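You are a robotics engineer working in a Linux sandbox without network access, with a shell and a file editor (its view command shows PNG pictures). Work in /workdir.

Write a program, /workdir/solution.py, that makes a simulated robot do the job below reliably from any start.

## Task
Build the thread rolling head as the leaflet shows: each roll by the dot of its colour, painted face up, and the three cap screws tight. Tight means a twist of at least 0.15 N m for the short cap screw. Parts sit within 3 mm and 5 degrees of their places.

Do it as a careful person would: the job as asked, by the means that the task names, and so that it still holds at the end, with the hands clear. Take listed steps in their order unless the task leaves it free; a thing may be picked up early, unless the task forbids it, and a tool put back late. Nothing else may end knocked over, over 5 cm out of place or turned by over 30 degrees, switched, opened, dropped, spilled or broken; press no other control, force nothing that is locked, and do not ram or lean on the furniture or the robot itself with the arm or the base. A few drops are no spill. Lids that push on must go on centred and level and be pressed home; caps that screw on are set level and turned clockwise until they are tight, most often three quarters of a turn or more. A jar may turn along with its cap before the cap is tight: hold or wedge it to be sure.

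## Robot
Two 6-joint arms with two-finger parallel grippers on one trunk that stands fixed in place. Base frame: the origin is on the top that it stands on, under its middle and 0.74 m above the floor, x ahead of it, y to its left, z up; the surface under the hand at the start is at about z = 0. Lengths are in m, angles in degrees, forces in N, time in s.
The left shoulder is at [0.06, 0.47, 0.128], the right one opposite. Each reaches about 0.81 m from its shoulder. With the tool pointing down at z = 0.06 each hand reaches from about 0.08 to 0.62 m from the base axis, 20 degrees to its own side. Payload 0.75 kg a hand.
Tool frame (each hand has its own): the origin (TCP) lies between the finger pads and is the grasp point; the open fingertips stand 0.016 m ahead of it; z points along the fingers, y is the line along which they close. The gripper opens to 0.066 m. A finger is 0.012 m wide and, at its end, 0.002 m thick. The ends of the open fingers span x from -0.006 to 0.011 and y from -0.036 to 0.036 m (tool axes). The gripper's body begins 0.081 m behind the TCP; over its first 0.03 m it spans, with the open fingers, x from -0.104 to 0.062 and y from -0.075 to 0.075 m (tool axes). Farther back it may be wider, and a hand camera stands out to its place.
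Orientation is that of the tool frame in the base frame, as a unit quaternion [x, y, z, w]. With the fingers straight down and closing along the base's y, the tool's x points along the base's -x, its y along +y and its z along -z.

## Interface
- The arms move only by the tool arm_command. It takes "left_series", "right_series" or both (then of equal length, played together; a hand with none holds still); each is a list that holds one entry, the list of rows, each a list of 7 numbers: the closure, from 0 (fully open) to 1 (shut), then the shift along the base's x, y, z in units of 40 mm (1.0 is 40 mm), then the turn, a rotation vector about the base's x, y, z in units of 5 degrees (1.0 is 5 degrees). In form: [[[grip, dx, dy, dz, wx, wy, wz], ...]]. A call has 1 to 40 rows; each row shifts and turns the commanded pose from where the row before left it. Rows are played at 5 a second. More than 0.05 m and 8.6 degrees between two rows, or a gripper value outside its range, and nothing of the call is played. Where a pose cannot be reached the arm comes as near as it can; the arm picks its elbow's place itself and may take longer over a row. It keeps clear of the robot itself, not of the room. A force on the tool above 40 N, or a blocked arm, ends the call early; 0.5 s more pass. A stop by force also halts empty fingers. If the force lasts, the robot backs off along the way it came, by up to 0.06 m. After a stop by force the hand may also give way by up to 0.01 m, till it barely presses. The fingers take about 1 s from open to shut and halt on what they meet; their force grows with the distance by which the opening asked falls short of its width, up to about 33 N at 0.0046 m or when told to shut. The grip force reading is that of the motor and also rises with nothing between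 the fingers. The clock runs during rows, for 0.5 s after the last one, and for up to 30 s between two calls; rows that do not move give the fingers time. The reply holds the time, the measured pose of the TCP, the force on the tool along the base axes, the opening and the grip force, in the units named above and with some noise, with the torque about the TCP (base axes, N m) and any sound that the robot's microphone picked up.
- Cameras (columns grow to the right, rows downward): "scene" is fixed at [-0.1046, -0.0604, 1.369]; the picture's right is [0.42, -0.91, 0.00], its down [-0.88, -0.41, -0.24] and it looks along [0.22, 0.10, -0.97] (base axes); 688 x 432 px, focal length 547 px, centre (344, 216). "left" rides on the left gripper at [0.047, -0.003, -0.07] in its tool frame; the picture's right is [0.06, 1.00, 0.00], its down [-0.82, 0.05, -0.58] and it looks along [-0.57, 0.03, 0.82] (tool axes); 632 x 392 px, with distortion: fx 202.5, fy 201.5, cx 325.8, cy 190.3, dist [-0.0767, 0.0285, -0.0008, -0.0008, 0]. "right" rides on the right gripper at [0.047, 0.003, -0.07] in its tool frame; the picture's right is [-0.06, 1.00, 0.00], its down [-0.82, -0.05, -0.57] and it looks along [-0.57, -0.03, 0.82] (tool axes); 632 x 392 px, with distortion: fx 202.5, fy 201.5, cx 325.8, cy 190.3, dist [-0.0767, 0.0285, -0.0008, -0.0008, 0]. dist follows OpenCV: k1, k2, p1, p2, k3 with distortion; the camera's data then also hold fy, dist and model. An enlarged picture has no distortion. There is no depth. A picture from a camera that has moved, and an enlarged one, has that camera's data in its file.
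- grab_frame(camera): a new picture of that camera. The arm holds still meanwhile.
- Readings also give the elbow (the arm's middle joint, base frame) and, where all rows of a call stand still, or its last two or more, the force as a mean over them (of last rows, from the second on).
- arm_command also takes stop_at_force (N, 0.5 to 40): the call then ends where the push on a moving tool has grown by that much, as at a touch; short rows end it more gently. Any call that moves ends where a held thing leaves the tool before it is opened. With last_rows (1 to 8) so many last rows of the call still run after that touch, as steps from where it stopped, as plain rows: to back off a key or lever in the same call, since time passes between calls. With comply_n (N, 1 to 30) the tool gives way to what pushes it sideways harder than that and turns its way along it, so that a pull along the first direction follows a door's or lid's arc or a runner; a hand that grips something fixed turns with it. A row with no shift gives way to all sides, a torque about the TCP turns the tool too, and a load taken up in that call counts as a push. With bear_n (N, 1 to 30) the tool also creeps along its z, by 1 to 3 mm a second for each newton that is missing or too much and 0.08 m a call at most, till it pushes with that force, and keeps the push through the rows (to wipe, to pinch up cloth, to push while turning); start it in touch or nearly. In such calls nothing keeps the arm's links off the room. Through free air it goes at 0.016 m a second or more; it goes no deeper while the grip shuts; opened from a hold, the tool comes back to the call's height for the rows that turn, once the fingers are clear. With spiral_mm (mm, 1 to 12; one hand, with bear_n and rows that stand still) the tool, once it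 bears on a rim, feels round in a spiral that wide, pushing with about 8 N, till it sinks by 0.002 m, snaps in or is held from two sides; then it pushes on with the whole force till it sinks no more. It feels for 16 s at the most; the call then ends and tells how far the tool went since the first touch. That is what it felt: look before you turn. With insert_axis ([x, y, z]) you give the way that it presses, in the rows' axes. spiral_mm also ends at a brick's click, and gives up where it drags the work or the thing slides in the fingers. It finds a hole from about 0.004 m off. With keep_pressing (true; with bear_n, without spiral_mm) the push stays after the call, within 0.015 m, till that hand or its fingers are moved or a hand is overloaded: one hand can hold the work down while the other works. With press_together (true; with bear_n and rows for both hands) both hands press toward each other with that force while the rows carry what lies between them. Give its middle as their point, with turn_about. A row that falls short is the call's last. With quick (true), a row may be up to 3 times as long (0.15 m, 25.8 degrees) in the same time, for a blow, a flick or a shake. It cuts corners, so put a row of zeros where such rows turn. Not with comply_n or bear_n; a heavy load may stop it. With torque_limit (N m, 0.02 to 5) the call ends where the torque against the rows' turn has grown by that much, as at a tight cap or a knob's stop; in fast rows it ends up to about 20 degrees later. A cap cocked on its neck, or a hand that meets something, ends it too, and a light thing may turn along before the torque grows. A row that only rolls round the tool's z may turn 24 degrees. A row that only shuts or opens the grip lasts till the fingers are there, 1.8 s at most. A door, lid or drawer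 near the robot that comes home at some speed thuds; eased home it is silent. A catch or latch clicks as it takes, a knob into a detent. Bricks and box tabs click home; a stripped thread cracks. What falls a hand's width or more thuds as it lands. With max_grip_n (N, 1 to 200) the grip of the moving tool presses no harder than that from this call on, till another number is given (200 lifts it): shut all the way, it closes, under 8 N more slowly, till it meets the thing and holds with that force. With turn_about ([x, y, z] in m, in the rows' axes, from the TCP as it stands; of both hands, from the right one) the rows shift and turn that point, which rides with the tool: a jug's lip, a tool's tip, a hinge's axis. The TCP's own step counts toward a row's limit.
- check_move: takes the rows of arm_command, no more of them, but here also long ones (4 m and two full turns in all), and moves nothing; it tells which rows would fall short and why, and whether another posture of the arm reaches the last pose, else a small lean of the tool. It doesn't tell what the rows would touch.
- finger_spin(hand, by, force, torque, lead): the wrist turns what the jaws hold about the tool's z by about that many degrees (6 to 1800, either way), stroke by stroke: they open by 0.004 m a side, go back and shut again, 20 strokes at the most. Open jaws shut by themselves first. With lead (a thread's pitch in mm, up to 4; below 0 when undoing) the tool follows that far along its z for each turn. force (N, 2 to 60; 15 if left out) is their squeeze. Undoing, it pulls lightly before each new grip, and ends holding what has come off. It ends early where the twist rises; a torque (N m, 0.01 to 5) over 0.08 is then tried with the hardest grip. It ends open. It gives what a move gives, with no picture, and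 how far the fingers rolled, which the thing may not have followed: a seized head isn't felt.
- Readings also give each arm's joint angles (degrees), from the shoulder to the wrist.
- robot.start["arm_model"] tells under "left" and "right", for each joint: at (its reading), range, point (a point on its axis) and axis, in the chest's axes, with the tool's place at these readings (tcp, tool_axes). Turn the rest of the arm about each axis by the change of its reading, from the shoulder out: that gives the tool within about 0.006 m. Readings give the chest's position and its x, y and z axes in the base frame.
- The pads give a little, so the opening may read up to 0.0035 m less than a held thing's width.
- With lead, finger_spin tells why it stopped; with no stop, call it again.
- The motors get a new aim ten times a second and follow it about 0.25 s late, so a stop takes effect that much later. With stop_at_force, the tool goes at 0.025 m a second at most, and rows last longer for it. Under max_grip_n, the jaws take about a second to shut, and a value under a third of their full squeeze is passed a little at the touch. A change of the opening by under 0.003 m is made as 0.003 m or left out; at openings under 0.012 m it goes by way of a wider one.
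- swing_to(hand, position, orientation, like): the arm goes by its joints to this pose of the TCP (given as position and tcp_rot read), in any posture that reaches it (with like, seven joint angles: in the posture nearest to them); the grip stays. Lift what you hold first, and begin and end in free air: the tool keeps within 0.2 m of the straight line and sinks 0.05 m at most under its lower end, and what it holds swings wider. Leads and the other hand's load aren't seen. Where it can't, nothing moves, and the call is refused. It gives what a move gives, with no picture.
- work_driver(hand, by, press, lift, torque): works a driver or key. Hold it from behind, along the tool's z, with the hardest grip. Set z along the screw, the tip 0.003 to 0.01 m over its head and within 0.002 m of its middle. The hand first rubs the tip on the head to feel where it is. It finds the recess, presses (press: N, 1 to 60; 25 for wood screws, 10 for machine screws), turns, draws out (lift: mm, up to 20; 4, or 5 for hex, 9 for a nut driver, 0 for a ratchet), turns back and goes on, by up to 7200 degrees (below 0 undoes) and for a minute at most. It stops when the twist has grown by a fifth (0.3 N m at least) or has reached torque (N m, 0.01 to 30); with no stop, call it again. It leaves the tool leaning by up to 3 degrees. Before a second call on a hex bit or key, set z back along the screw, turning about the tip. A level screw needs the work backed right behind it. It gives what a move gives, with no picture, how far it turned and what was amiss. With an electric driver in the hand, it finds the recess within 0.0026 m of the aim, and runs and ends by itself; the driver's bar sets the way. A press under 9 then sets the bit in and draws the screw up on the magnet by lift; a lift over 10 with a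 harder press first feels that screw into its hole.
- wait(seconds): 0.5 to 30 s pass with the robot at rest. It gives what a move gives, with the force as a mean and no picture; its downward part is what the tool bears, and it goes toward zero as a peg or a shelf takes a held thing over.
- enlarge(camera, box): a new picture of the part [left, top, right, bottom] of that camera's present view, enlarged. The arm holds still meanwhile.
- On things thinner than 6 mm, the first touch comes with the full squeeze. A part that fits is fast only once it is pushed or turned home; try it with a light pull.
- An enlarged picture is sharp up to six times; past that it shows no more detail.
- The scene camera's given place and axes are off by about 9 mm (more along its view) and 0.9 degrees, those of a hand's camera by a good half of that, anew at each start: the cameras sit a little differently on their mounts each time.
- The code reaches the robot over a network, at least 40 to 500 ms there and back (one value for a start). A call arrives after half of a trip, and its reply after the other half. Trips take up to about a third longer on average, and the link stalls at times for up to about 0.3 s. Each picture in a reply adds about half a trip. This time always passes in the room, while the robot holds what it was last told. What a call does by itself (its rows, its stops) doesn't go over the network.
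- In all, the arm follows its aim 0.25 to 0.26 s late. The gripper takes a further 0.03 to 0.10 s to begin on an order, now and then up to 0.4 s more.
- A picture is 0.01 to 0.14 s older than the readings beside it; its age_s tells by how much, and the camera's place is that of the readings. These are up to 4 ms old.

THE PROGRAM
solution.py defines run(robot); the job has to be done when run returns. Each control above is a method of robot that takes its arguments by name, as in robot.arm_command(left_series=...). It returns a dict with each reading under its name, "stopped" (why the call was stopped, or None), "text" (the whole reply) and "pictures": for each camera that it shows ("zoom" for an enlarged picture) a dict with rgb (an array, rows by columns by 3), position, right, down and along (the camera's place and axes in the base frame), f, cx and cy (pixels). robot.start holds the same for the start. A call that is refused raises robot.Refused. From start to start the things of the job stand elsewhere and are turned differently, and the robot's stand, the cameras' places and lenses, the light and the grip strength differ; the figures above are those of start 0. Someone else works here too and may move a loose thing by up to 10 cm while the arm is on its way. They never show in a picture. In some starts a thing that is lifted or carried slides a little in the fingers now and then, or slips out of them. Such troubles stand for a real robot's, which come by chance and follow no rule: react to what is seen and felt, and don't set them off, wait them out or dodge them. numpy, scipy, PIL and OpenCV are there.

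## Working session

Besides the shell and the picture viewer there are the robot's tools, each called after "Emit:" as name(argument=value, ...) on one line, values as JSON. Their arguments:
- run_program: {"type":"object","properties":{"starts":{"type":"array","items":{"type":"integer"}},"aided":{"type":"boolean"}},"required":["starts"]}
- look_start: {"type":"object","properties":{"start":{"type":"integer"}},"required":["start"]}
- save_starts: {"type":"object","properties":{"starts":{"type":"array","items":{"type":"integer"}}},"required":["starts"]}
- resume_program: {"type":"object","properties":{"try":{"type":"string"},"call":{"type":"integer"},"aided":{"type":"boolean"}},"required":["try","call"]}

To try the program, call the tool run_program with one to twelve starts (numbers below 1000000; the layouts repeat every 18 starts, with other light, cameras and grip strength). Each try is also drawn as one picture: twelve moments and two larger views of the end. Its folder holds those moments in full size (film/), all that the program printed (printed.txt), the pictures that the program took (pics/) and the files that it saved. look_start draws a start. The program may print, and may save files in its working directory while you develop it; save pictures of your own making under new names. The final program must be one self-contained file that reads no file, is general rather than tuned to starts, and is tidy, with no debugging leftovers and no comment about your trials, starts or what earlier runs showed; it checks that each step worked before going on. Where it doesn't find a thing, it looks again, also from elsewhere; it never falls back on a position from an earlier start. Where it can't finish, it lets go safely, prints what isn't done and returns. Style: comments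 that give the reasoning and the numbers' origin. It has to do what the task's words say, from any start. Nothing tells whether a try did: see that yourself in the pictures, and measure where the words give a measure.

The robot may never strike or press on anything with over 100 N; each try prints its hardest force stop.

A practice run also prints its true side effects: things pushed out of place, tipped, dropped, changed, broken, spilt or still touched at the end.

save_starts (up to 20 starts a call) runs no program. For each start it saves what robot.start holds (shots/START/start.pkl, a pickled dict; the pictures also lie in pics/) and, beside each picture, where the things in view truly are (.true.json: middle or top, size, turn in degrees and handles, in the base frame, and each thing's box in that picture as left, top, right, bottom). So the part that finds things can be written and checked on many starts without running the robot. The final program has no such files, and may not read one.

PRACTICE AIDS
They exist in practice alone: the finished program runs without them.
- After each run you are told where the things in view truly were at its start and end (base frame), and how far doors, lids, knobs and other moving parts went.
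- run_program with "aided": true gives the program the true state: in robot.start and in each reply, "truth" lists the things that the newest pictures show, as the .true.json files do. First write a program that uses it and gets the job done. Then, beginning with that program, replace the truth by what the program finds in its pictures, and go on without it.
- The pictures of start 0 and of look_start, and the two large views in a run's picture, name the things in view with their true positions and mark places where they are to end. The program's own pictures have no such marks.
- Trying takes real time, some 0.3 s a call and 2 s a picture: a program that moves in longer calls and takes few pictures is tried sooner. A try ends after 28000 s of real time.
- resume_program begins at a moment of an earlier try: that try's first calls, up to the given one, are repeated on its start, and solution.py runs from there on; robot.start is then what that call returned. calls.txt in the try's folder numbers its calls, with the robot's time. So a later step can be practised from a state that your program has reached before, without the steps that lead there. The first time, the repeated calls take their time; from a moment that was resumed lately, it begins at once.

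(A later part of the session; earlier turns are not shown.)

```bash
cd /workdir && cat src/p2_vision.py src/p3_shapes.py
```

```text
# ---------------------------------------------------------------- pictures

# Colours are handled as logarithms: brightness, red over green and blue over green. Exposure and
# colour cast then only add constants, which the green mat of the bench gives away.
MAT = np.array([0.0, -0.42, -0.20])         # the mat's own colour in neutral light
ANY, BRIGHTER, DARKER = np.zeros(3), np.array([1.0, 0, 0]), np.array([-1.0, 0, 0])


def opposed(v):
    """Red, green and blue as their mean, red less green and blue less green."""
    return np.dstack([v.mean(2), v[..., 0] - v[..., 1], v[..., 2] - v[..., 1]])


class View:
    """What a hand's camera would see with the tool at some pose."""

    def __init__(self, arm, tool):
        self.arm, self.opening, self.held = arm, arm.opening, arm.held
        self.f, self.size = arm.lens["f"], np.array(VIEW)
        self.centre = self.size / 2
        self.locate(tool)

    def locate(self, tool):
        self.tool, self.camera = tool, tool * self.arm.mount
        self.fingers = [s.at(tool) for s in fingers(self.opening)]
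        self.load = [s.at(tool) for s in self.held.solids] if self.held else []
        self.margin = (1.2 if self.arm.calibrated else 9) * MM      # round the fingers

    def project(self, points):
        v = (np.asarray(points) - self.camera.p) @ self.camera.R
        return v[..., :2] / np.maximum(v[..., 2:], 1e-3) * self.f + self.centre

    def rays(self, pixels):
        v = (np.asarray(pixels, float) - self.centre) / self.f
        return unit(np.concatenate([v, np.ones_like(v[..., :1])], -1) @ self.camera.R.T)

    def on_level(self, pixels, z):
        """Where the pixels' lines of sight meet the level z."""
        rays = self.rays(pixels)
        return self.camera.p + rays * (z - self.camera.p[2]) / np.minimum(rays[..., 2:], -0.05)

    def scale(self, point):
        """Pixels per metre at a point."""
        return self.f / max((point - self.camera.p) @ self.camera.axis, 0.02)

    def sees(self, points, solids=(), past_load=False):
        """Which points are in the picture and not hidden by the hand, its load or the solids."""
        pixels = self.project(points)
        seen = np.all((pixels > 3) & (pixels < self.size - 4), -1)
        for solid in self.fingers + ([] if past_load else self.load):
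            seen &= ~solid.hides(self.camera.p, points, self.margin)
        for solid in solids:
            seen &= ~solid.hides(self.camera.p, points)
        return seen

    def visible(self, shape, pose, solids=(), past_load=False):
        """The visible edge points of a shape, and their share of its outline."""
        outline = shape.outline(pose.inverse()(self.camera.p))
        seen = self.sees(pose(outline[:, 0]), list(solids) + [s.at(pose) for s in shape.hiding], past_load)
        return outline[seen], seen.mean()


class Shot(View):
    """An enlarged picture of a hand's camera."""

    def __init__(self, picture, arm):
        self.q = arm.angles_of(picture)
        super().__init__(arm, arm.true(self.q))
        self.f, self.centre = picture["f"], np.array([picture["cx"], picture["cy"]]) - 0.5
        smooth = cv2.GaussianBlur(np.asarray(picture["rgb"], np.float32), (0, 0), 0.9) + 8
        self.size = np.array(smooth.shape[1::-1])
        self.colours = opposed(np.log(smooth))
        _, red, blue = self.balance()
        # Edges are located on plain values: in logarithms they would shift toward the dark side.
        self.plain = opposed(smooth / np.exp(np.float32([red, 0, blue])))
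        self.rgb = picture["rgb"]; self.fits = []; arm.robot.shot(self)  #DBG

    def balance(self):
        """Shift the colours so that the mat gets its own; keep the last shift if little is seen."""
        sample = self.colours[::4, ::4].reshape(-1, 3)
        known = self.arm.cast
        c = sample - (0 if known is None else known)
        wide = 0.22 if known is None else 0.10
        mat = (np.abs(c[:, 1] - MAT[1]) < wide) & (np.abs(c[:, 2] - MAT[2]) < wide) & (sample[:, 0] > 3.9)
        if mat.mean() > 0.1:
            shift = np.median(sample[mat], 0) - MAT
            self.arm.cast = shift if known is None else np.r_[shift[0], 0.8 * known[1:] + 0.2 * shift[1:]]
        cast = np.float32([4.8, 0, 0] if self.arm.cast is None else self.arm.cast)
        self.colours -= cast
        return cast

    def sample(self, pixels, image=None):
        pixels = np.atleast_3d(np.float32(pixels))
        return cv2.remap(self.colours if image is None else image, pixels[..., 0], pixels[..., 1],
                         cv2.INTER_LINEAR, borderMode=cv2.BORDER_REPLICATE)

    def share(self, paint, points, solids=(), past_load=False):
        """The share of the points in view that have this colour; NaN if hardly any are in view."""
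        seen = self.sees(points, solids, past_load)
        if seen.mean() < 0.25:
            return np.nan
        return is_paint(paint, self.sample(self.project(points[seen])[None])[0]).mean()

    def mask(self, paint):
        """The pixels of one colour, but for those on the hand and its load."""
        free = np.ones(self.size[::-1], np.uint8)
        for solid in self.fingers + self.load:
            front = solid.corners[(solid.corners - self.camera.p) @ self.camera.axis > 0.015]
            hull = cv2.convexHull(np.clip(self.project(front), -9000, 9000).astype(np.int32))
            cv2.fillConvexPoly(free, hull, 0)
        free = cv2.distanceTransform(free, cv2.DIST_L2, 3) > self.scale(self.tool.p) * self.margin
        return is_paint(paint, self.colours) & free

    def blobs(self, mask, z, least, most):
        """Connected patches of a mask, as they would lie on the level z, if their area (mm^2) fits."""
        count, labels, stats, _ = cv2.connectedComponentsWithStats(mask.astype(np.uint8))
        found = []
        for i in np.flatnonzero(stats[1:, 4] >= 12) + 1:
            x, y, w, h, _ = stats[i]
            pixels = np.argwhere(labels[y:y + h, x:x + w] == i)[:, ::-1] + (x, y)
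            points = self.on_level(pixels, z)
            depth = (points - self.camera.p) @ self.camera.axis
            areas = depth**3 / self.f**2 / max(self.camera.p[2] - z, 0.01) / MM**2
            if least <= areas.sum() <= most:
                found.append(Blob(points, areas, pixels))
        return found


class Blob:
    def __init__(self, points, areas, pixels):
        self.points, self.pixels, self.area = points, pixels, areas.sum()
        self.centre = areas @ points / self.area
        spread, axes = np.linalg.eigh(np.cov(points[:, :2].T, aweights=areas))
        self.width, self.length = np.sqrt(12 * np.maximum(spread, 0))   # of a rectangle that wide
        self.yaw = np.arctan2(axes[1, 1], axes[0, 1])


def is_paint(paint, colours):
    """The colour classes, with brightness counted from the mat's."""
    light, red, blue = np.moveaxis(colours, -1, 0)
    if paint == "red":
        return (red > 0.5) & (red - blue > 0.5) & (blue > -0.5) & (light > -0.9)
    if paint == "yellow":
        return (blue < -0.5) & (red > -0.03) & (red < 0.55) & (light > -0.6)
    if paint == "blue":
        return (blue > 0.27) & (blue - red > 0.55) & (light > -0.8)
    if paint == "grey":
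        return (np.abs(red) < 0.2) & (blue > -0.14) & (blue < 0.22) & (light > -0.6)
    if paint == "pale":
        return (np.abs(red) < 0.2) & (blue > -0.14) & (blue < 0.22) & (light > -0.1)
    if paint == "black":
        return light < -0.7
    return (np.abs(red - MAT[1]) < 0.17) & (np.abs(blue - MAT[2]) < 0.14) & (light > -0.7)


# ---------------------------------------------------------------- fitting shapes to edges
# An outline is an array of edge points, each of four rows: place, tangent, outward direction and
# the change of colour to expect on the way out (zero: any).

def circle(radius, z, centre=(0, 0), change=ANY, count=24):
    """A level circle, in mm."""
    a = (np.arange(count) + 0.5) * 2 * np.pi / count
    out = heading(a)
    return np.stack([(radius * out + (centre[0], centre[1], z)) * MM, heading(a + np.pi / 2), out,
                     np.broadcast_to(change, out.shape)], 1)


def stretch(a, b, out, change=ANY, count=8):
    """A straight edge, in mm."""
    a, b = np.array(a, float), np.array(b, float)
    places = (a + ((np.arange(count) + 0.5) / count)[:, None] * (b - a)) * MM
    return np.stack(np.broadcast_arrays(places, unit(b - a), unit(out), change), 1)


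def polygon(corners, z, change=ANY, spacing=4.0):
    """A level polygon with its corners counter-clockwise, in mm."""
    corners = np.c_[corners, np.full(len(corners), z)]
    return np.vstack([stretch(a, b, np.cross(b - a, EZ), change, int(length(b - a) / spacing) + 1)
                      for a, b in zip(corners, np.roll(corners, -1, 0))])


def silhouette(profile, eye, change=ANY):
    """The contour that a turned part shows to an eye (in m, in the part's frame). The profile
    lists radius and height (in mm) from the middle of its underside to the middle of its top."""
    profile, eye, edges = np.array(profile, float), eye / MM, []
    steps = unit(np.diff(profile, axis=0))
    for (r, z), before, after in zip(profile[1:], steps, steps[1:]):
        if before[0] * after[1] <= before[1] * after[0]:
            continue                                    # a hollow corner shows no contour
        ring = circle(r, z, change=change, count=int(3 * r) + 12)
        normals = [dz * ring[:, 2] - dr * EZ for dr, dz in (before, after)]
        faces = [np.sum(n * (eye - ring[:, 0] / MM), 1) > 0 for n in normals]
        ring[:, 2] = unit(normals[0] + normals[1])
        edges.append(ring[faces[0] != faces[1]])
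    for (r, z0), (r1, z1) in zip(profile, profile[1:]):
        if r == r1 and r < length(eye[:2]):
            sides = heading(np.arctan2(eye[1], eye[0]) + np.array([1, -1]) * np.arccos(r / length(eye[:2])))
            count = int((z1 - z0) / 1.5 * length(unit(eye)[:2])) + 1
            edges += [stretch(r * s + z0 * EZ, r * s + z1 * EZ, s, change, count) for s in sides]
    return np.vstack(edges)


def trace(shot, pose, outline):
    """An outline's pixels and their outward normals."""
    points = pose(outline[:, 0])
    pixels = shot.project(points)
    along, out = (shot.project(points + 1e-4 * outline[:, k] @ pose.R.T) - pixels for k in (1, 2))
    normals = unit(along[:, ::-1] * (1, -1))
    return pixels, normals * np.where(np.sum(normals * out, 1) < 0, -1, 1)[:, None]


def steepness(shot, pixels, normals, changes, offsets):
    """How fast the colour changes as expected at offsets along the normals, per pixel and as a
    share of the brightness there."""
    line = pixels[:, None] + offsets[:, None] * normals[:, None]
    ahead, behind = (shot.sample(line + side * normals[:, None], shot.plain) for side in (1, -1))
    change = (ahead - behind) / (ahead + behind)[..., :1].mean(1, keepdims=True)
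    return np.where(changes.any(1)[:, None], np.einsum("ijk,ik->ij", change, changes), length(change))


EDGE = 0.022        # a change per pixel that stands well clear of the pictures' grain


def best_shift(shot, pose, outline, reach):
    """The pose shifted across the line of sight, by up to reach, to where most edges agree."""
    pixels, normals = trace(shot, pose, outline)
    scale = shot.scale(pose(outline[:, 0].mean(0)))
    step = max(1.5, reach * scale / 16)
    grid = np.arange(-reach * scale, reach * scale + step / 2, step)
    shifts = np.stack(np.meshgrid(grid, grid), -1).reshape(-1, 2)
    blurred = cv2.GaussianBlur(shot.colours, (0, 0), step / 2)
    places = pixels + shifts[:, None]
    change = shot.sample(places + normals * step, blurred) - shot.sample(places - normals * step, blurred)
    changes = outline[:, 3]
    strength = np.where(changes.any(1), np.sum(change * changes, -1), length(change))
    votes = np.clip(strength, -0.1, 0.3).mean(1) * (1 - 0.1 * length(shifts) / (reach * scale))
    return shifts[np.argmax(votes)]


def fit(shot, shape, start, sigma, reach=2 * MM, search=0.0, solids=(), in_hand=False):
    """Move a shape from the pose start until its outline lies on the picture's edges.

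    sigma says how far it may stray along and about the base's axes (in hand: the tool's). reach
    is how far off an edge may be at first, search how far to look for the shape as a whole before
    that. The solids may hide pieces of it.
    """
    sigma, pivot = np.asarray(sigma, float), start(shape.middle)
    axes = shot.tool.R if in_hand else np.eye(3)

    def placed(x):
        R = turn(axes @ x[3:])
        return Pose(pivot + axes @ x[:3] + R @ (start.p - pivot), R @ start.R)

    def misses(x):
        return np.sum((shot.project(placed(x)(outline[:, 0])) - targets) * normals, 1)

    def improved(x, weights, soft):
        """One Gauss-Newton step toward the targets; misses above soft (px) count for little."""
        base = misses(x)
        J = np.stack([(misses(x + 1e-5 * e) - base) / 1e-5 for e in np.eye(6)], 1)
        step = np.zeros(6)
        for k in range(4):
            w = weights / (1 + ((base + J @ step) / (soft * (2 if k == 0 else 1)))**2) / max(soft, 1)**2
            step = -np.linalg.solve(J.T @ (J * w[:, None]) + np.diag(sigma**-2), J.T @ (w * base) + x / sigma**2)
        return x + step

    x, scale = np.zeros(6), shot.scale(pivot)
    for width in [0] * bool(search) + list(np.geomspace(max(reach * scale, 2.5), max(0.4 * MM * scale, 2.0), 4)):
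        outline, seen = shot.visible(shape, placed(x), solids, in_hand)
        if len(outline) < 8:
            return Thing(shape, start, 0.0, seen)
        pixels, normals = trace(shot, placed(x), outline)
        if not width:
            targets = pixels + best_shift(shot, start, outline, search)
            x = improved(x, 1e3, 30)
            continue
        # Each edge point goes for the steepest change near it, located between the samples.
        offsets = np.arange(-width, width + 0.25, 0.5)
        steep = steepness(shot, pixels, normals, outline[:, 3], offsets)
        peak = (steep[:, 1:-1] >= steep[:, :-2]) & (steep[:, 1:-1] >= steep[:, 2:])
        liking = np.sqrt(np.maximum(steep[:, 1:-1], 0)) * peak * np.exp(-0.5 * (offsets[1:-1] / width)**2)
        k, i = np.argmax(liking, 1) + 1, np.arange(len(outline))
        a, b, c = steep[i, k - 1], steep[i, k], steep[i, k + 1]
        offset = offsets[k] + 0.5 * np.clip(0.5 * (a - c) / np.minimum(a - 2 * b + c, -1e-9), -1, 1)
        weights = np.clip(b / EDGE - 0.4, 0, 1) * peak[i, k - 1]
        targets = pixels + offset[:, None] * normals
        x = improved(x, weights, width / 3)
    good = weights * (np.abs(misses(x)) < max(1.0, 0.3 * MM * scale))
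    shot.fits.append((shot.project(placed(x)(outline[:, 0])), good))  #DBG
    return Thing(shape, placed(x), good.mean(), seen, scale, outline[good > 0.5, 0])


# ---------------------------------------------------------------- shapes
# Sizes are in mm, measured on close pictures. Each part's frame has its origin in the middle of
# its underside and z up, as the part sits in the finished head.

def taper(*sections):
    """A solid through rectangles, each given as z, (x from, to), (y from, to), in mm."""
    return Solid(np.array([(x, y, z) for z, xs, ys in sections for x in xs for y in ys]) * MM)


# The hand in the tool frame. The fingers close in toward their tips, so that is where they pinch.
FINGER = taper((16, (-2, 9), (0, 2.5)), (-35, (-24, 24), (4, 24)), (-52, (-30, 28), (6, 28)),
               (-81, (-22, 22), (8, 28)))
PINCH = np.array([3.0, 0, 13]) * MM
HAND = [brick((-24, 24), (-75, 75), (-111, -79)),           # the rail
        brick((20, 64), (-12, 12), (-90, -64)),             # the camera
        brick((-110, -20), (-26, 26), (-140, -88)),         # the housing opposite it
        drum(38, -240, -110, count=8)]                      # the wrist


def fingers(opening):
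    return [FINGER.at(Pose(side * opening / 2 * EY, np.diag([1, side, 1]))) for side in (1, -1)]


class Shape:
    """What a kind of thing looks like and what room it takes.

    top and under are the edges on its upper and lower faces, profile is that of a turned part
    (contour: how its colour differs from the mat's), and hiding are solids that may hide its own
    edges. A part to be handled has the width that the fingers grip, at the height grip.
    """

    def __init__(self, name, solids, top=(), under=(), profile=None, contour=ANY, hiding=(), width=0, grip=0):
        self.name, self.solids, self.hiding = name, list(solids), list(hiding)
        self.top, self.under = (np.vstack([np.zeros((0, 4, 3)), *edges]) for edges in (top, under))
        self.profile, self.contour = profile, contour
        self.width, self.grip = width * MM, grip * MM * EZ
        self.corners = np.vstack([s.corners for s in self.solids])
        self.height = self.corners[:, 2].max()
        self.middle = self.height / 2 * EZ

    def outline(self, eye):
        edges = [self.top[self.top[:, 0, 2] < eye[2]], self.under[self.under[:, 0, 2] > eye[2]]]
        return np.vstack(edges + ([silhouette(self.profile, eye, self.contour)] if self.profile else []))

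    @cached_property
    def skin(self):
        return np.vstack([s.skin(5 * MM) for s in self.solids])


class Thing:
    """A shape at a pose. If it comes from a picture, proof are the points of its outline that lie
    on real edges, support is their share of the visible ones, seen the share that is visible, and
    scale the pixels per metre."""

    def __init__(self, shape, pose, support=0.0, seen=0.0, scale=0.0, proof=np.zeros((0, 3))):
        self.shape, self.pose, self.support, self.seen, self.proof = shape, pose, support, seen, proof
        self.quality = support**2 * seen * scale
        self.centre = pose(shape.middle)

    @cached_property
    def solids(self):
        return [s.at(self.pose) for s in self.shape.solids]

    @cached_property
    def obstacles(self):
        """Its solids down to the bench: what is clear of these can go straight up."""
        return [s.with_shadow() for s in self.solids]


BODY_TOP, POST_TOP = 34.0, 69.2
JOURNAL, SPINDLE_LENGTH, RING_HEIGHT, ROLL_HEIGHT, PLATE_TOP, SHANK = 13.0, 61.0, 8.5, 26.0, 8.0, 20.0
BLOCK_TOP, BLOCK_FLOOR = 22.0, 5.0
THIRDS = np.arange(3) * 2 * np.pi / 3
PAINTS = ("red", "blue", "yellow")      # the dots, counter-clockwise from the body's x
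DOTS, SEATS, POSTS = (r * heading(THIRDS)[:, :2] for r in (49, 28, -45))
# The way from grey or green toward each colour: brightness, red less green, blue less green.
TOWARD = {"red": unit([0, 1, 0.1]), "blue": unit([0, -0.3, 1]), "yellow": unit([0.3, 0.4, -0.9]),
          "grey": unit([0, 0.9, 0.4])}

BODY = Shape("body", [drum(57, 0, BODY_TOP)] + [drum(7.7, BODY_TOP, POST_TOP, c) for c in POSTS],
             top=[circle(55.85, BODY_TOP, count=72), circle(12.8, BODY_TOP, change=BRIGHTER)]
             + [circle(6.0, BODY_TOP, c, -TOWARD[paint]) for c, paint in zip(DOTS, PAINTS)]
             + [circle(6.05, BODY_TOP, c, BRIGHTER) for c in SEATS]
             + [circle(r, POST_TOP, c, change) for c in POSTS for r, change in ((7.5, DARKER), (4.85, BRIGHTER))],
             hiding=[drum(8, BODY_TOP, POST_TOP - 1, c) for c in POSTS])

SPINDLE = Shape("spindle", [drum(7, JOURNAL, 48), drum(5, 0, SPINDLE_LENGTH)],
                top=[circle(3.8, SPINDLE_LENGTH)], under=[circle(3.8, 0)],
                profile=[(0, 0), (3.8, 0), (4.9, 1.1), (4.9, 13), (6.2, 13), (6.9, 13.7), (6.9, 47.3), (6.2, 48),
                         (4.9, 48), (4.9, 59.9), (3.8, 61), (0, 61)],
                hiding=[drum(6.7, 14, 47), drum(4.7, 1.5, 59.5)], width=13.8, grip=35)

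RING = Shape("ring", [drum(13, 0, RING_HEIGHT)],
             top=[circle(12.5, RING_HEIGHT, change=-TOWARD["yellow"], count=40),
                  circle(8.0, RING_HEIGHT, change=TOWARD["yellow"], count=40)], width=25.8, grip=5)

ROLLS = [Shape(paint + " roll", [drum(18, 0, ROLL_HEIGHT)],
               top=[circle(15.45, ROLL_HEIGHT, change=-TOWARD[paint], count=48),
                    circle(8.5, ROLL_HEIGHT, change=TOWARD[paint], count=40)],
               under=[circle(7.2, 0, change=BRIGHTER, count=40)],
               profile=[(0, 0), (15.6, 0), (17.9, 2.5), (17.9, 23.5), (15.6, 26), (0, 26)],
               contour=-TOWARD["grey"], width=35.8, grip=17) for paint in PAINTS]

# A flat corner beside each spindle's hole, a blunt one round each screw's.
PLATE_CORNERS = np.array([(about(EZ, a + b) @ (x, y, 0))[:2] for a in THIRDS for b, x, y in
                          ((0, 40.1, 0), (np.pi / 3, 53.9, -6), (np.pi / 3, 55.55, 0), (np.pi / 3, 53.9, 6))])
PLATE = Shape("plate", [Solid(np.array([(*c, z) for c in PLATE_CORNERS for z in (0, PLATE_TOP)]) * MM),
                        drum(18.2, PLATE_TOP, 22)],
              top=[polygon(PLATE_CORNERS, PLATE_TOP, DARKER)] + [circle(4.75, PLATE_TOP, c, BRIGHTER) for c in POSTS]
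              + [circle(5.45, PLATE_TOP, c, BRIGHTER) for c in SEATS],
              profile=[(0, PLATE_TOP), (18.1, PLATE_TOP), (18.1, 22), (0, 22)], contour=BRIGHTER,
              hiding=[drum(17.6, PLATE_TOP + 0.5, 21.5)], width=36.2, grip=15.5)

SCREW = Shape("screw", [drum(6.6, SHANK, 28), drum(4, 0, SHANK)],
              profile=[(0, 0), (2.4, 0), (3.75, 1.5), (3.75, 20), (6.1, 20), (6.45, 20.3), (6.45, 27.6), (6.05, 28),
                       (0, 28)],
              contour=BRIGHTER, hiding=[drum(6.2, 20.4, 27.5), drum(3.5, 1.5, 20)], width=12.9, grip=24)


def block(name, half, holes, more=()):
    """A block with clipped corners, 44 mm wide; holes are its places for parts, along its x."""
    corners = [(half, -19), (half, 19), (half - 3, 22), (3 - half, 22),
               (-half, 19), (-half, -19), (3 - half, -22), (half - 3, -22)]
    shape = Shape(name, [brick((-half, half), (-22, 22), (0, BLOCK_TOP)), *more], [polygon(corners, BLOCK_TOP, DARKER)])
    shape.half, shape.holes = half * MM, [Pose(np.array([x, 0, BLOCK_FLOOR]) * MM) for x in holes]
    return shape


SPINDLE_BLOCK = block("spindle block", 65.8, (-44, 0, 44))
# The hex key stands in a tube at the +x end, its handle across the block; it may lean a little.
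KEY = np.array([66, 0, 116]) * MM
SCREW_BLOCK = block("screw block", 87.8, (-66, -22, 22),
                    [drum(8, BLOCK_TOP, 105, (66, 0)), brick((54, 78), (-39, 39), (104, 126))])
# The leaflet leans back from its front edge (along y) on a stand.
LEAFLET = Shape("leaflet", [taper((0, (-3, 200), (-225, 225)), (3, (-3, 200), (-225, 225)), (260, (170, 200), (-225, 225)))])
# Until the bench has been seen, anything up to the key's height may stand anywhere on it, and the
# leaflet right behind that.
UNSEEN = Shape("unseen", [brick((-200, 900), (-900, 900), (0, 130)),
                          taper((0, (430, 900), (-900, 900)), (400, (690, 900), (-900, 900)))])
# The robot's own trunk, and the stand of either arm.
TRUNK = Shape("trunk", [drum(62, 0, 600, count=8)])
STAND = Shape("arm's stand", [drum(112, 0, 15, count=12), drum(75, 0, 130, count=8)])


def resting(shape, place, yaw=0.0, tilt=0.0):
    """The pose of a shape that rests on the bench with its middle over place, its top tilted
    toward yaw."""
    R = about(EZ, yaw) @ about(EY, tilt)
    middle = R @ shape.middle
    return Pose((place[0] - middle[0], place[1] - middle[1], -(shape.corners @ R[2]).min()), R)


SCREW_TILT = 81 * DEG       # a lying screw rests on the rim of its head and on its tip
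```

```bash
cd /workdir && cat src/p4_find.py src/p5_bench.py src/p6_plan.py
```

```text
# ---------------------------------------------------------------- finding things in a picture
# Colour patches propose places; a thing counts as found where its outline then fits the edges.

ON_BENCH = (0.02, 0.02, 1.0 * MM, 0.15 * DEG, 0.15 * DEG, 0.3)      # how a resting thing may stray
AT_LEVEL = (0.02, 0.02, 0.15 * MM, 0.1 * DEG, 0.1 * DEG, 0.3)       # one too small to tell its distance
ANYHOW = (0.02, 0.02, 0.02, 0.1, 0.1, 0.1)


def best_of(things, least_support, least_seen=0.3):
    """The best supported of some fits as a list of one, or an empty list."""
    things = [t for t in things if t.support >= least_support and t.seen >= least_seen]
    return sorted(things, key=lambda t: t.support * t.seen**0.3)[-1:]


def refit(shot, shape, pose, sigma, reach, solids=()):
    """A coarse fit and a fine one after it."""
    coarse = fit(shot, shape, pose, sigma, reach, solids=solids)
    if sigma is not ANYHOW:         # the second fit must not stray from the level any farther
        coarse.pose.p[2] = pose.p[2]
    return fit(shot, shape, coarse.pose, sigma, 1.5 * MM, solids=solids) if coarse.support > 0.12 else coarse


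def find_body(shot, shape=BODY, rolls=0):
    """The body by any two of its coloured marks: the dots, and the rolls that it carries."""
    marks = [[(np.r_[dot, BODY_TOP] * MM, 45, 200)] for dot in DOTS]
    for i in range(rolls):
        marks[i].append((np.r_[SEATS[i], BODY_TOP + RING_HEIGHT + ROLL_HEIGHT] * MM, 300, 750))
    seen = [[(mark, blob.centre) for mark, least, most in own for blob in shot.blobs(shot.mask(paint), mark[2], least, most)]
            for paint, own in zip(PAINTS, marks)]
    found = []
    for first, second in itertools.combinations(seen, 2):
        for (mark_a, a), (mark_b, b) in itertools.product(first, second):
            model, apart = (mark_b - mark_a)[:2], (b - a)[:2]
            size = length(model) / length(apart)
            if abs(size - 1) > 0.17:
                continue
            R = about(EZ, np.arctan2(*apart[::-1]) - np.arctan2(*model[::-1]))
            middle = (a + b) / 2
            if not shot.arm.calibrated:             # the marks' spacing tells the distance better
                middle = shot.camera.p + (middle - shot.camera.p) * size
            pose = Pose(middle - R @ (mark_a + mark_b) / 2, R)
            found.append(refit(shot, shape, pose, ON_BENCH if shot.arm.calibrated else ANYHOW, 5 * MM))
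    return best_of(found, 0.55)


def find_annuli(shot, shape, paint, area):
    """Rings and upright rolls, by their coloured faces of that area (mm^2)."""
    found = []
    for blob in shot.blobs(shot.mask(paint), shape.height, 0.5 * area, 1.9 * area):
        thing = refit(shot, shape, resting(shape, blob.centre), ON_BENCH, 4 * MM)
        face = thing.pose(rim(shape.width * 0.37, shape.height))
        if shot.share(paint, face) > 0.7:
            found += best_of([thing], 0.52, 0.5)
    return found


def find_plate(shot):
    """The plate by its black boss amid pale metal; its turn is found by trying."""
    found = []
    for blob in shot.blobs(shot.mask("black"), 17 * MM, 300, 2200):
        around = blob.centre * (1, 1, 0) + rim(31 * MM, PLATE_TOP * MM, count=24)
        if shot.share("pale", around) > 0.35:
            found += [refit(shot, PLATE, resting(PLATE, blob.centre, yaw * DEG), ON_BENCH, 6 * MM)
                      for yaw in range(0, 120, 15)]
    return best_of(found, 0.55, 0.45)


def find_lying_screws(shot):
    found = []
    for blob in shot.blobs(shot.mask("black"), 5 * MM, 130, 600):
        if 20 * MM < blob.length < 48 * MM and shot.share("mat", blob.centre + rim(21 * MM, 0, count=24)) > 0.5:
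            found += best_of([refit(shot, SCREW, resting(SCREW, blob.centre, blob.yaw + back, SCREW_TILT), AT_LEVEL, 3 * MM)
                              for back in (0, np.pi)], 0.55, 0.7)
    return found


def find_blocks(shot):
    """Both blocks, by their pale tops. The spindle block must show both its ends; the screw block
    one end, and the key's yellow handle over the other."""
    found = []
    # Strips narrower than a spindle are dropped, or they would join a block to what is behind it.
    size = int(12 * MM * shot.f / shot.camera.p[2]) | 1
    pale = cv2.morphologyEx(shot.mask("pale").astype(np.uint8), cv2.MORPH_OPEN, np.ones((size, size)))
    for blob in shot.blobs(pale, BLOCK_TOP * MM, 2000, 14000):
        if not (blob.length > 0.08 and 0.025 < blob.width < 0.075):
            continue
        fits = []
        for shape, yaw, side in itertools.product((SPINDLE_BLOCK, SCREW_BLOCK), blob.yaw + np.array([0, np.pi]), (0, 12 * MM)):
            along = heading(yaw)
            end = np.percentile((blob.points - blob.centre) @ along, 0.5) + side    # the patch may take in a side
            thing = refit(shot, shape, resting(shape, blob.centre + (end + shape.half) * along, yaw), ON_BENCH, 8 * MM)
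            ends = [np.sum(way * thing.proof[:, 0] > shape.half - 0.1 * MM) >= 5 for way in (-1, 1)]
            handle = thing.pose(KEY + np.outer(np.linspace(-0.025, 0.025, 9), EY))
            if ends[0] and (ends[1] if shape is SPINDLE_BLOCK else shot.share("yellow", handle) > 0.5):
                fits.append(thing)
        found += best_of(fits, 0.6, 0.7)
    return found


def find_standing(shot, holder):
    """The spindles or screws that stand in a block's holes."""
    shape = SPINDLE if holder.shape is SPINDLE_BLOCK else SCREW
    fits = [fit(shot, shape, holder.pose * hole, (1 * MM, 1 * MM) + AT_LEVEL[2:], 2.5 * MM, solids=holder.solids)
            for hole in holder.shape.holes]
    return [thing for thing in fits if thing.support > 0.55 and thing.seen > 0.25]


def find_leaflet(shots):
    """The leaflet by its front edge: the longest straight line, about across the bench, at which
    the mat turns to paper. It stands behind the parts, more than 0.42 m out."""
    x, y = np.meshgrid(np.arange(0.42, 0.68, 2 * MM), np.arange(-0.4, 0.6, 5 * MM), indexing="ij")
    grid, edge = np.dstack([x, y, 0 * x]), np.zeros(x.shape, bool)
    for shot in shots:
        colours = shot.sample(shot.project(grid))
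        seen = shot.sees(grid.reshape(-1, 3)).reshape(x.shape)
        mat, paper = (is_paint(paint, colours) & seen for paint in ("mat", "pale"))
        edge[4:-4] |= mat[:-8] & paper[5:-3] & ~paper[4:-4] & ~mat[8:]
    points, lines = grid[edge], []
    for yaw in np.arange(-20, 20) * DEG:
        for distance in np.arange(0.40, 0.70, 2 * MM):
            lines.append((np.abs(points @ heading(yaw) - distance) < 4 * MM, yaw, distance))
    on, yaw, distance = max(lines, key=lambda line: line[0].sum())
    if on.sum() < 30:
        return []
    across = np.percentile(points[on] @ heading(yaw + np.pi / 2), (1, 99))
    # Where less than its width was seen, it may stand either way from that.
    return [Thing(LEAFLET, flat(0, 0, 0, yaw) * flat(distance, middle), 1, 1, 1)
            for middle in (across[0] + 0.21, across[1] - 0.21)]


def find_loose(shot):
    """All the parts and blocks on the bench that a picture shows."""
    found = find_annuli(shot, RING, "yellow", 290) + find_plate(shot) + find_lying_screws(shot) + find_blocks(shot)
    for shape, paint in zip(ROLLS, PAINTS):
        found += find_annuli(shot, shape, paint, 520)
    return found


# ---------------------------------------------------------------- what is where

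FINGER_SKIN = FINGER.skin(5 * MM)
HAND_SKIN = np.vstack([solid.skin(16 * MM) for solid in HAND])
FAR = 30 * MM           # gaps wider than this are all the same
PARTS = [SPINDLE] * 3 + [RING] * 3 + ROLLS + [PLATE] + [SCREW] * 3      # in the leaflet's order


def hand_points(opening, load=None):
    """Points on the hand and its load in the tool frame, and the gap that each must keep: little
    at the fingertips, which are placed exactly, more where the hand's shape is only roughly known."""
    finger = FINGER_SKIN + opening / 2 * EY
    points = np.vstack([finger, finger * (1, -1, 1), HAND_SKIN] + ([load.pose(load.shape.skin)] if load else []))
    return points, np.interp(points[:, 2], (-0.08, -0.03, TIP), (8 * MM, 1.5 * MM, 1 * MM))


def seat(shape, i):
    """The pose of a part in the finished head, at the i-th spindle or post, in the body's frame."""
    place, z = {SPINDLE: (SEATS[i], BODY_TOP - JOURNAL), RING: (SEATS[i], BODY_TOP), PLATE: ((0, 0), POST_TOP),
                SCREW: (POSTS[i], POST_TOP + PLATE_TOP - SHANK)}.get(shape, (SEATS[i], BODY_TOP + RING_HEIGHT))
    return Pose(np.r_[place, z] * MM)


class Bench:
    """The things on the bench as they were last seen, and the head as far as it is built."""

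    def __init__(self, arms):
        self.fixed = [Thing(TRUNK, Pose())] + [Thing(STAND, flat(*arm.shoulder[:2])) for arm in arms]
        self.things = [Thing(UNSEEN, Pose())]
        self.head = None
        self.mounted = {}       # (shape, i): the part, in the body's frame

    def all_of(self, shape):
        return [thing for thing in self.things if thing.shape is shape]

    def missing(self):
        """The names of the things that must be on the bench but have not been seen."""
        wanted = PARTS + [SPINDLE_BLOCK, SCREW_BLOCK, LEAFLET]
        known = [thing.shape for thing in self.things + list(self.mounted.values())]
        return sorted({s.name for s in wanted if known.count(s) < wanted.count(s)}) + ["body"] * (not self.head)

    def note(self, thing):
        """Take in a sighting; of two sightings of one thing the better stays."""
        same = [t for t in self.all_of(thing.shape) if length(t.centre - thing.centre) < 12 * MM]
        if all(t.quality < thing.quality for t in same):
            self.things = [t for t in self.things if t not in same] + [thing]

    def swap(self, old, new=None):
        self.things = [t for t in self.things if t is not old] + ([new] if new else [])

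    def head_shape(self):
        """The body with what it carries. Of these parts only the plate sits fast enough for its
        edges to tell where the body is."""
        parts = list(self.mounted.values())
        solids = [solid for part in parts for solid in part.solids]
        edges = BODY.top
        for solid in solids:
            edges = edges[solid.gap(edges[:, 0] + 0.5 * MM * EZ) > 0]
        edges = [edges] + [np.stack([part.pose(PLATE.top[:, 0]), PLATE.top[:, 1] @ part.pose.R.T,
                                     PLATE.top[:, 2] @ part.pose.R.T, PLATE.top[:, 3]], 1)
                           for part in parts if part.shape is PLATE]
        return Shape("head", BODY.solids + solids, edges, hiding=BODY.hiding + solids)

    def mount(self, key, pose=None):
        """Count a part as on the head, at a pose in the body's frame; with none, as not on it."""
        self.mounted.pop(key, None)
        if pose:
            self.mounted[key] = Thing(key[0], pose)
        self.head = Thing(self.head_shape(), self.head.pose)

    def solids_near(self, thing):
        """What might hide pieces of a thing."""
        others = [t for t in self.things + [self.head] if t and t is not thing and t.shape.name != "unseen"]
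        return [solid for t in others if 2 * MM < length(t.centre - thing.centre) < 0.16 for solid in t.solids]

    def room(self, p, R, hand, but=None):
        """For tool poses (n, 3) and (n, 3, 3): how much farther than it must the hand stays from
        the bench and from all the things but one."""
        points, reserve = hand
        at = (points @ np.swapaxes(R, 1, 2) + p[:, None]).reshape(-1, 3)
        gaps = np.minimum(at[:, 2], FAR)
        for thing in self.fixed + self.things + [self.head]:
            if thing is None or thing is but:
                continue
            corners = thing.pose(thing.shape.corners)
            low, high = corners.min(0) - FAR, corners.max(0) + FAR
            near = np.flatnonzero((at[:, 2] < high[2]) & (at[:, 0] > low[0]) & (at[:, 0] < high[0])
                                  & (at[:, 1] > low[1]) & (at[:, 1] < high[1]))
            for solid in thing.obstacles if len(near) else ():
                gaps[near] = np.minimum(gaps[near], solid.gap(at[near]))
        return (gaps.reshape(len(p), len(points)) - reserve).min(1, initial=FAR)


# ---------------------------------------------------------------- choosing poses and ways

RISE = 65 * MM                  # the hand comes and goes straight up and down by at least this
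TO_TAKE, TO_LET_GO = 10 * MM, 6 * MM        # how much wider than a part the fingers open
CLEAR = 12 * MM                 # kept from everything in fast moves, which cut corners
LOOK = unit([-0.15, 0, 1])      # the middle of what the camera sees past the fingers, in the tool frame
SPINS = np.arange(24) * 15 * DEG


def costs(bench, arm, p, R, hand, but=None):
    """What speaks against each of the tool poses for taking or leaving a part; inf: impossible."""
    q = arm.solve(p, R, SPARE)
    lean = angle_between(R[:, :, 2], -EZ)
    fine = ~np.isnan(q[:, 0] + arm.solve(p + RISE * EZ, R, SPARE / 2)[:, 0]) & (lean < 62 * DEG)
    cost = np.full(len(p), np.inf)
    q, room = q[fine], bench.room(p[fine], R[fine], hand, but)
    cost[fine] = ((lean[fine] / (25 * DEG))**2 + 4 * np.maximum(1 - room / (3.5 * MM), 0) + np.where(room < 0, np.inf, 0)
                  + np.maximum(1 - room / (15 * MM), 0) + (q[:, 3] / (70 * DEG))**2 + (q[:, 5] / (140 * DEG))**4
                  + np.maximum(1 - q[:, 4] / (35 * DEG), 0) * 8 + np.maximum(1 - q[:, 2] / (45 * DEG), 0) * 3
                  + sum(12 * np.exp(-(length(q - bad) / (15 * DEG))**2) for bad in arm.shunned))
    return cost


def lying(pose):
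    return abs(pose.axis[2]) < 0.5


def grasps(bench, arm, thing):
    """The ways to take a part, the best first: each its cost, its kind and the tool's pose in the
    part's frame. Ways of one kind differ only by a turn under which the part looks the same."""
    shape, pose = thing.shape, thing.pose
    spin, lean = (x.ravel() for x in np.meshgrid(SPINS, np.arange(-24, 24) * 7.5 * DEG))
    kinds = np.arange(len(spin)) // 24 * 24 + (np.arange(len(spin)) % 8 if shape is PLATE else 0)
    if lying(pose):                 # the fingers must close level, across it
        spin = spin + np.arctan2(pose.R[2, 1], pose.R[2, 0])
    R = pose.R @ pointing(spin, lean)
    level = (np.abs(R[:, 2, 1]) < 0.13) & (R[:, 2, 2] < -0.45)
    R, kinds = R[level], kinds[level]
    p = pose(shape.grip) - R @ PINCH
    # A low part is taken a little higher if a corner of the fingertips would touch the bench.
    p[:, 2] += np.clip(2 * MM - p[:, 2] - (FINGER.corners @ R[:, 2].T).min(0), 0, 2.5 * MM)
    cost = costs(bench, arm, p, R, hand_points(shape.width + TO_TAKE))
    return [(cost[k], kinds[k], pose.inverse() * Pose(p[k], R[k])) for k in np.argsort(cost) if cost[k] < np.inf]


def placing(bench, arm, shape, hold, target, but=None):
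    """The best way to leave a part, held so, at a target: its cost and the part's pose there."""
    poses = [target * flat(0, 0, 0, spin) for spin in (THIRDS if shape is PLATE else SPINS)]
    if lying(target):
        drop = [abs((pose * hold).R[2, 1]) for pose in poses]
        poses = [pose for pose, d in zip(poses, drop) if d < min(drop) + 0.05]
    tools = [pose * hold for pose in poses]
    cost = costs(bench, arm, np.array([t.p for t in tools]), np.array([t.R for t in tools]),
                 hand_points(shape.width + TO_LET_GO), but)
    return cost.min(), poses[np.argmin(cost)]


def transfer(bench, arm, thing, target, ways=None):
    """The best hold with which an arm can both take a part and leave it at a target: its cost and
    the tool's pose in the part's frame."""
    best, tried = (np.inf, None), set()
    for cost, kind, hold in grasps(bench, arm, thing) if ways is None else ways:
        if cost >= best[0]:
            break
        if kind not in tried:
            tried.add(kind)
            best = min(best, (cost + placing(bench, arm, thing.shape, hold, target, thing)[0], hold), key=lambda b: b[0])
    return best


def route(bench, arm, goal):
    """Rows to the pose goal: straight up as far as needed, across, and straight down."""
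    hand, here = hand_points(max(arm.opening, FULL_OPENING * (1 - arm.closure)), arm.held), arm.pose
    step = (25 if arm.held else 35) * MM

    def raised(pose, level):
        higher = [pose.shifted(up * EZ) for up in np.arange(max(level - pose.p[2], 0), 0, -0.01)]
        return next((x for x in higher if arm.reaches(x)), pose)

    if not arm.reaches(goal):
        raise Trouble("a pose is out of reach")
    for detour, level in itertools.product((False, True), (0, 0.06, 0.09, 0.12, 0.15, 0.18, 0.22, 0.26, 0.32)):
        start, end = raised(here, level), raised(goal, level)
        stops = [arm.q if start is here else arm.solve(start.p, start.R), arm.solve(end.p, end.R)]
        if detour:                  # by way of a pose over the middle of the bench
            stops.insert(1, arm.solve(np.array([0.28, arm.shoulder[1] / 2, 0.28]), pointing(0)))
        legs = list(zip(stops, stops[1:]))
        checked = np.array([stops[0]] + [q for a, b in legs for q in arm.between(a, b, 15 * MM)])
        if bench.room(*arm.tools(checked), hand).min() < CLEAR:
            continue
        try:
            return ((arm.line(start, step) if start is not here else []) + [q for a, b in legs for q in arm.between(a, b, step)]
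                    + (arm.line(goal, 20 * MM, end) if end is not goal else []))
        except Trouble:
            continue
    raise Trouble("there is no free way")


def views(bench, arm, point, distances, tilts, asides=(0,)):
    """Readings at which the camera sees a point from these distances and tilts (degrees), that far
    aside in its picture, with the hand well clear; and each one's distance and tilt."""
    yaw, way, tilt, aside, far = (x.ravel() for x in np.meshgrid(
        np.arange(12) * 30 * DEG, np.arange(8) * 45 * DEG, np.multiply(tilts, DEG), np.multiply(asides, DEG), distances))
    R = turn(heading(way) * tilt[:, None]) @ pointing(yaw, np.arcsin(LOOK[0]))
    p = point - far[:, None] * (R @ about(EX, aside) @ LOOK) - R @ arm.mount.p
    q = arm.solve(p, R, SPARE)
    fine = (np.abs(q[:, 3]) < 75 * DEG) & (q[:, 4] > 25 * DEG) & (np.abs(q[:, 5]) < 140 * DEG) & ((tilt > 0) | (way == 0))
    fine[fine] = bench.room(p[fine], R[fine], [x[::4] for x in hand_points(FULL_OPENING, arm.held)]) > 1.7 * CLEAR
    return q[fine], far[fine], tilt[fine]


def varied_views(bench, arm, point, count=8):
    """Views for the calibration: each as unlike the others as can be in its joint angles, and near."""
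    q, far, _ = views(bench, arm, point, (0.17, 0.24, 0.32, 0.42), (12, 27, 42))
    if len(q) < 10 * count:         # the point is far from this arm
        q, far, _ = views(bench, arm, point, (0.24, 0.32, 0.42, 0.52), (0, 14, 28, 42), (-30, -15, 0, 15, 30))
    if len(q) < count:
        raise Trouble(f"the {arm.name} camera cannot look at the body")
    scaled, chosen = q * (1, 1, 1, 1, 1, 0.5), [np.argmin(far)]
    while len(chosen) < count:
        chosen.append(np.argmax(length(scaled[:, None] - scaled[chosen]).min(1) / far**0.7))
    return [arm.true(x) for x in sorted(q[chosen], key=lambda x: x[5])]


def vantage(bench, arm, near):
    """A pose like near, but shifted so that the camera sees enough of the head past the load."""
    ahead = unit(near.R[:, 0] * (1, 1, 0))
    shifts = [x * ahead + y * np.cross(EZ, ahead) + z * EZ for x, y, z in
              itertools.product((0, -0.03, -0.06, 0.04), (0, -0.06, 0.06, -0.12, 0.12), (0, 0.04, 0.09))]
    poses = [near.shifted(d) for d in shifts if arm.reaches(near.shifted(d))]
    room = bench.room(np.array([x.p for x in poses]), np.array([x.R for x in poses]), hand_points(arm.opening, arm.held))

    def merit(pose):
        seen = View(arm, pose).visible(bench.head.shape, bench.head.pose)[1]
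        return min(seen, 0.3) - length(pose.p - near.p)

    return max([near] + [pose for pose, free in zip(poses, room) if free > CLEAR], key=merit)
```

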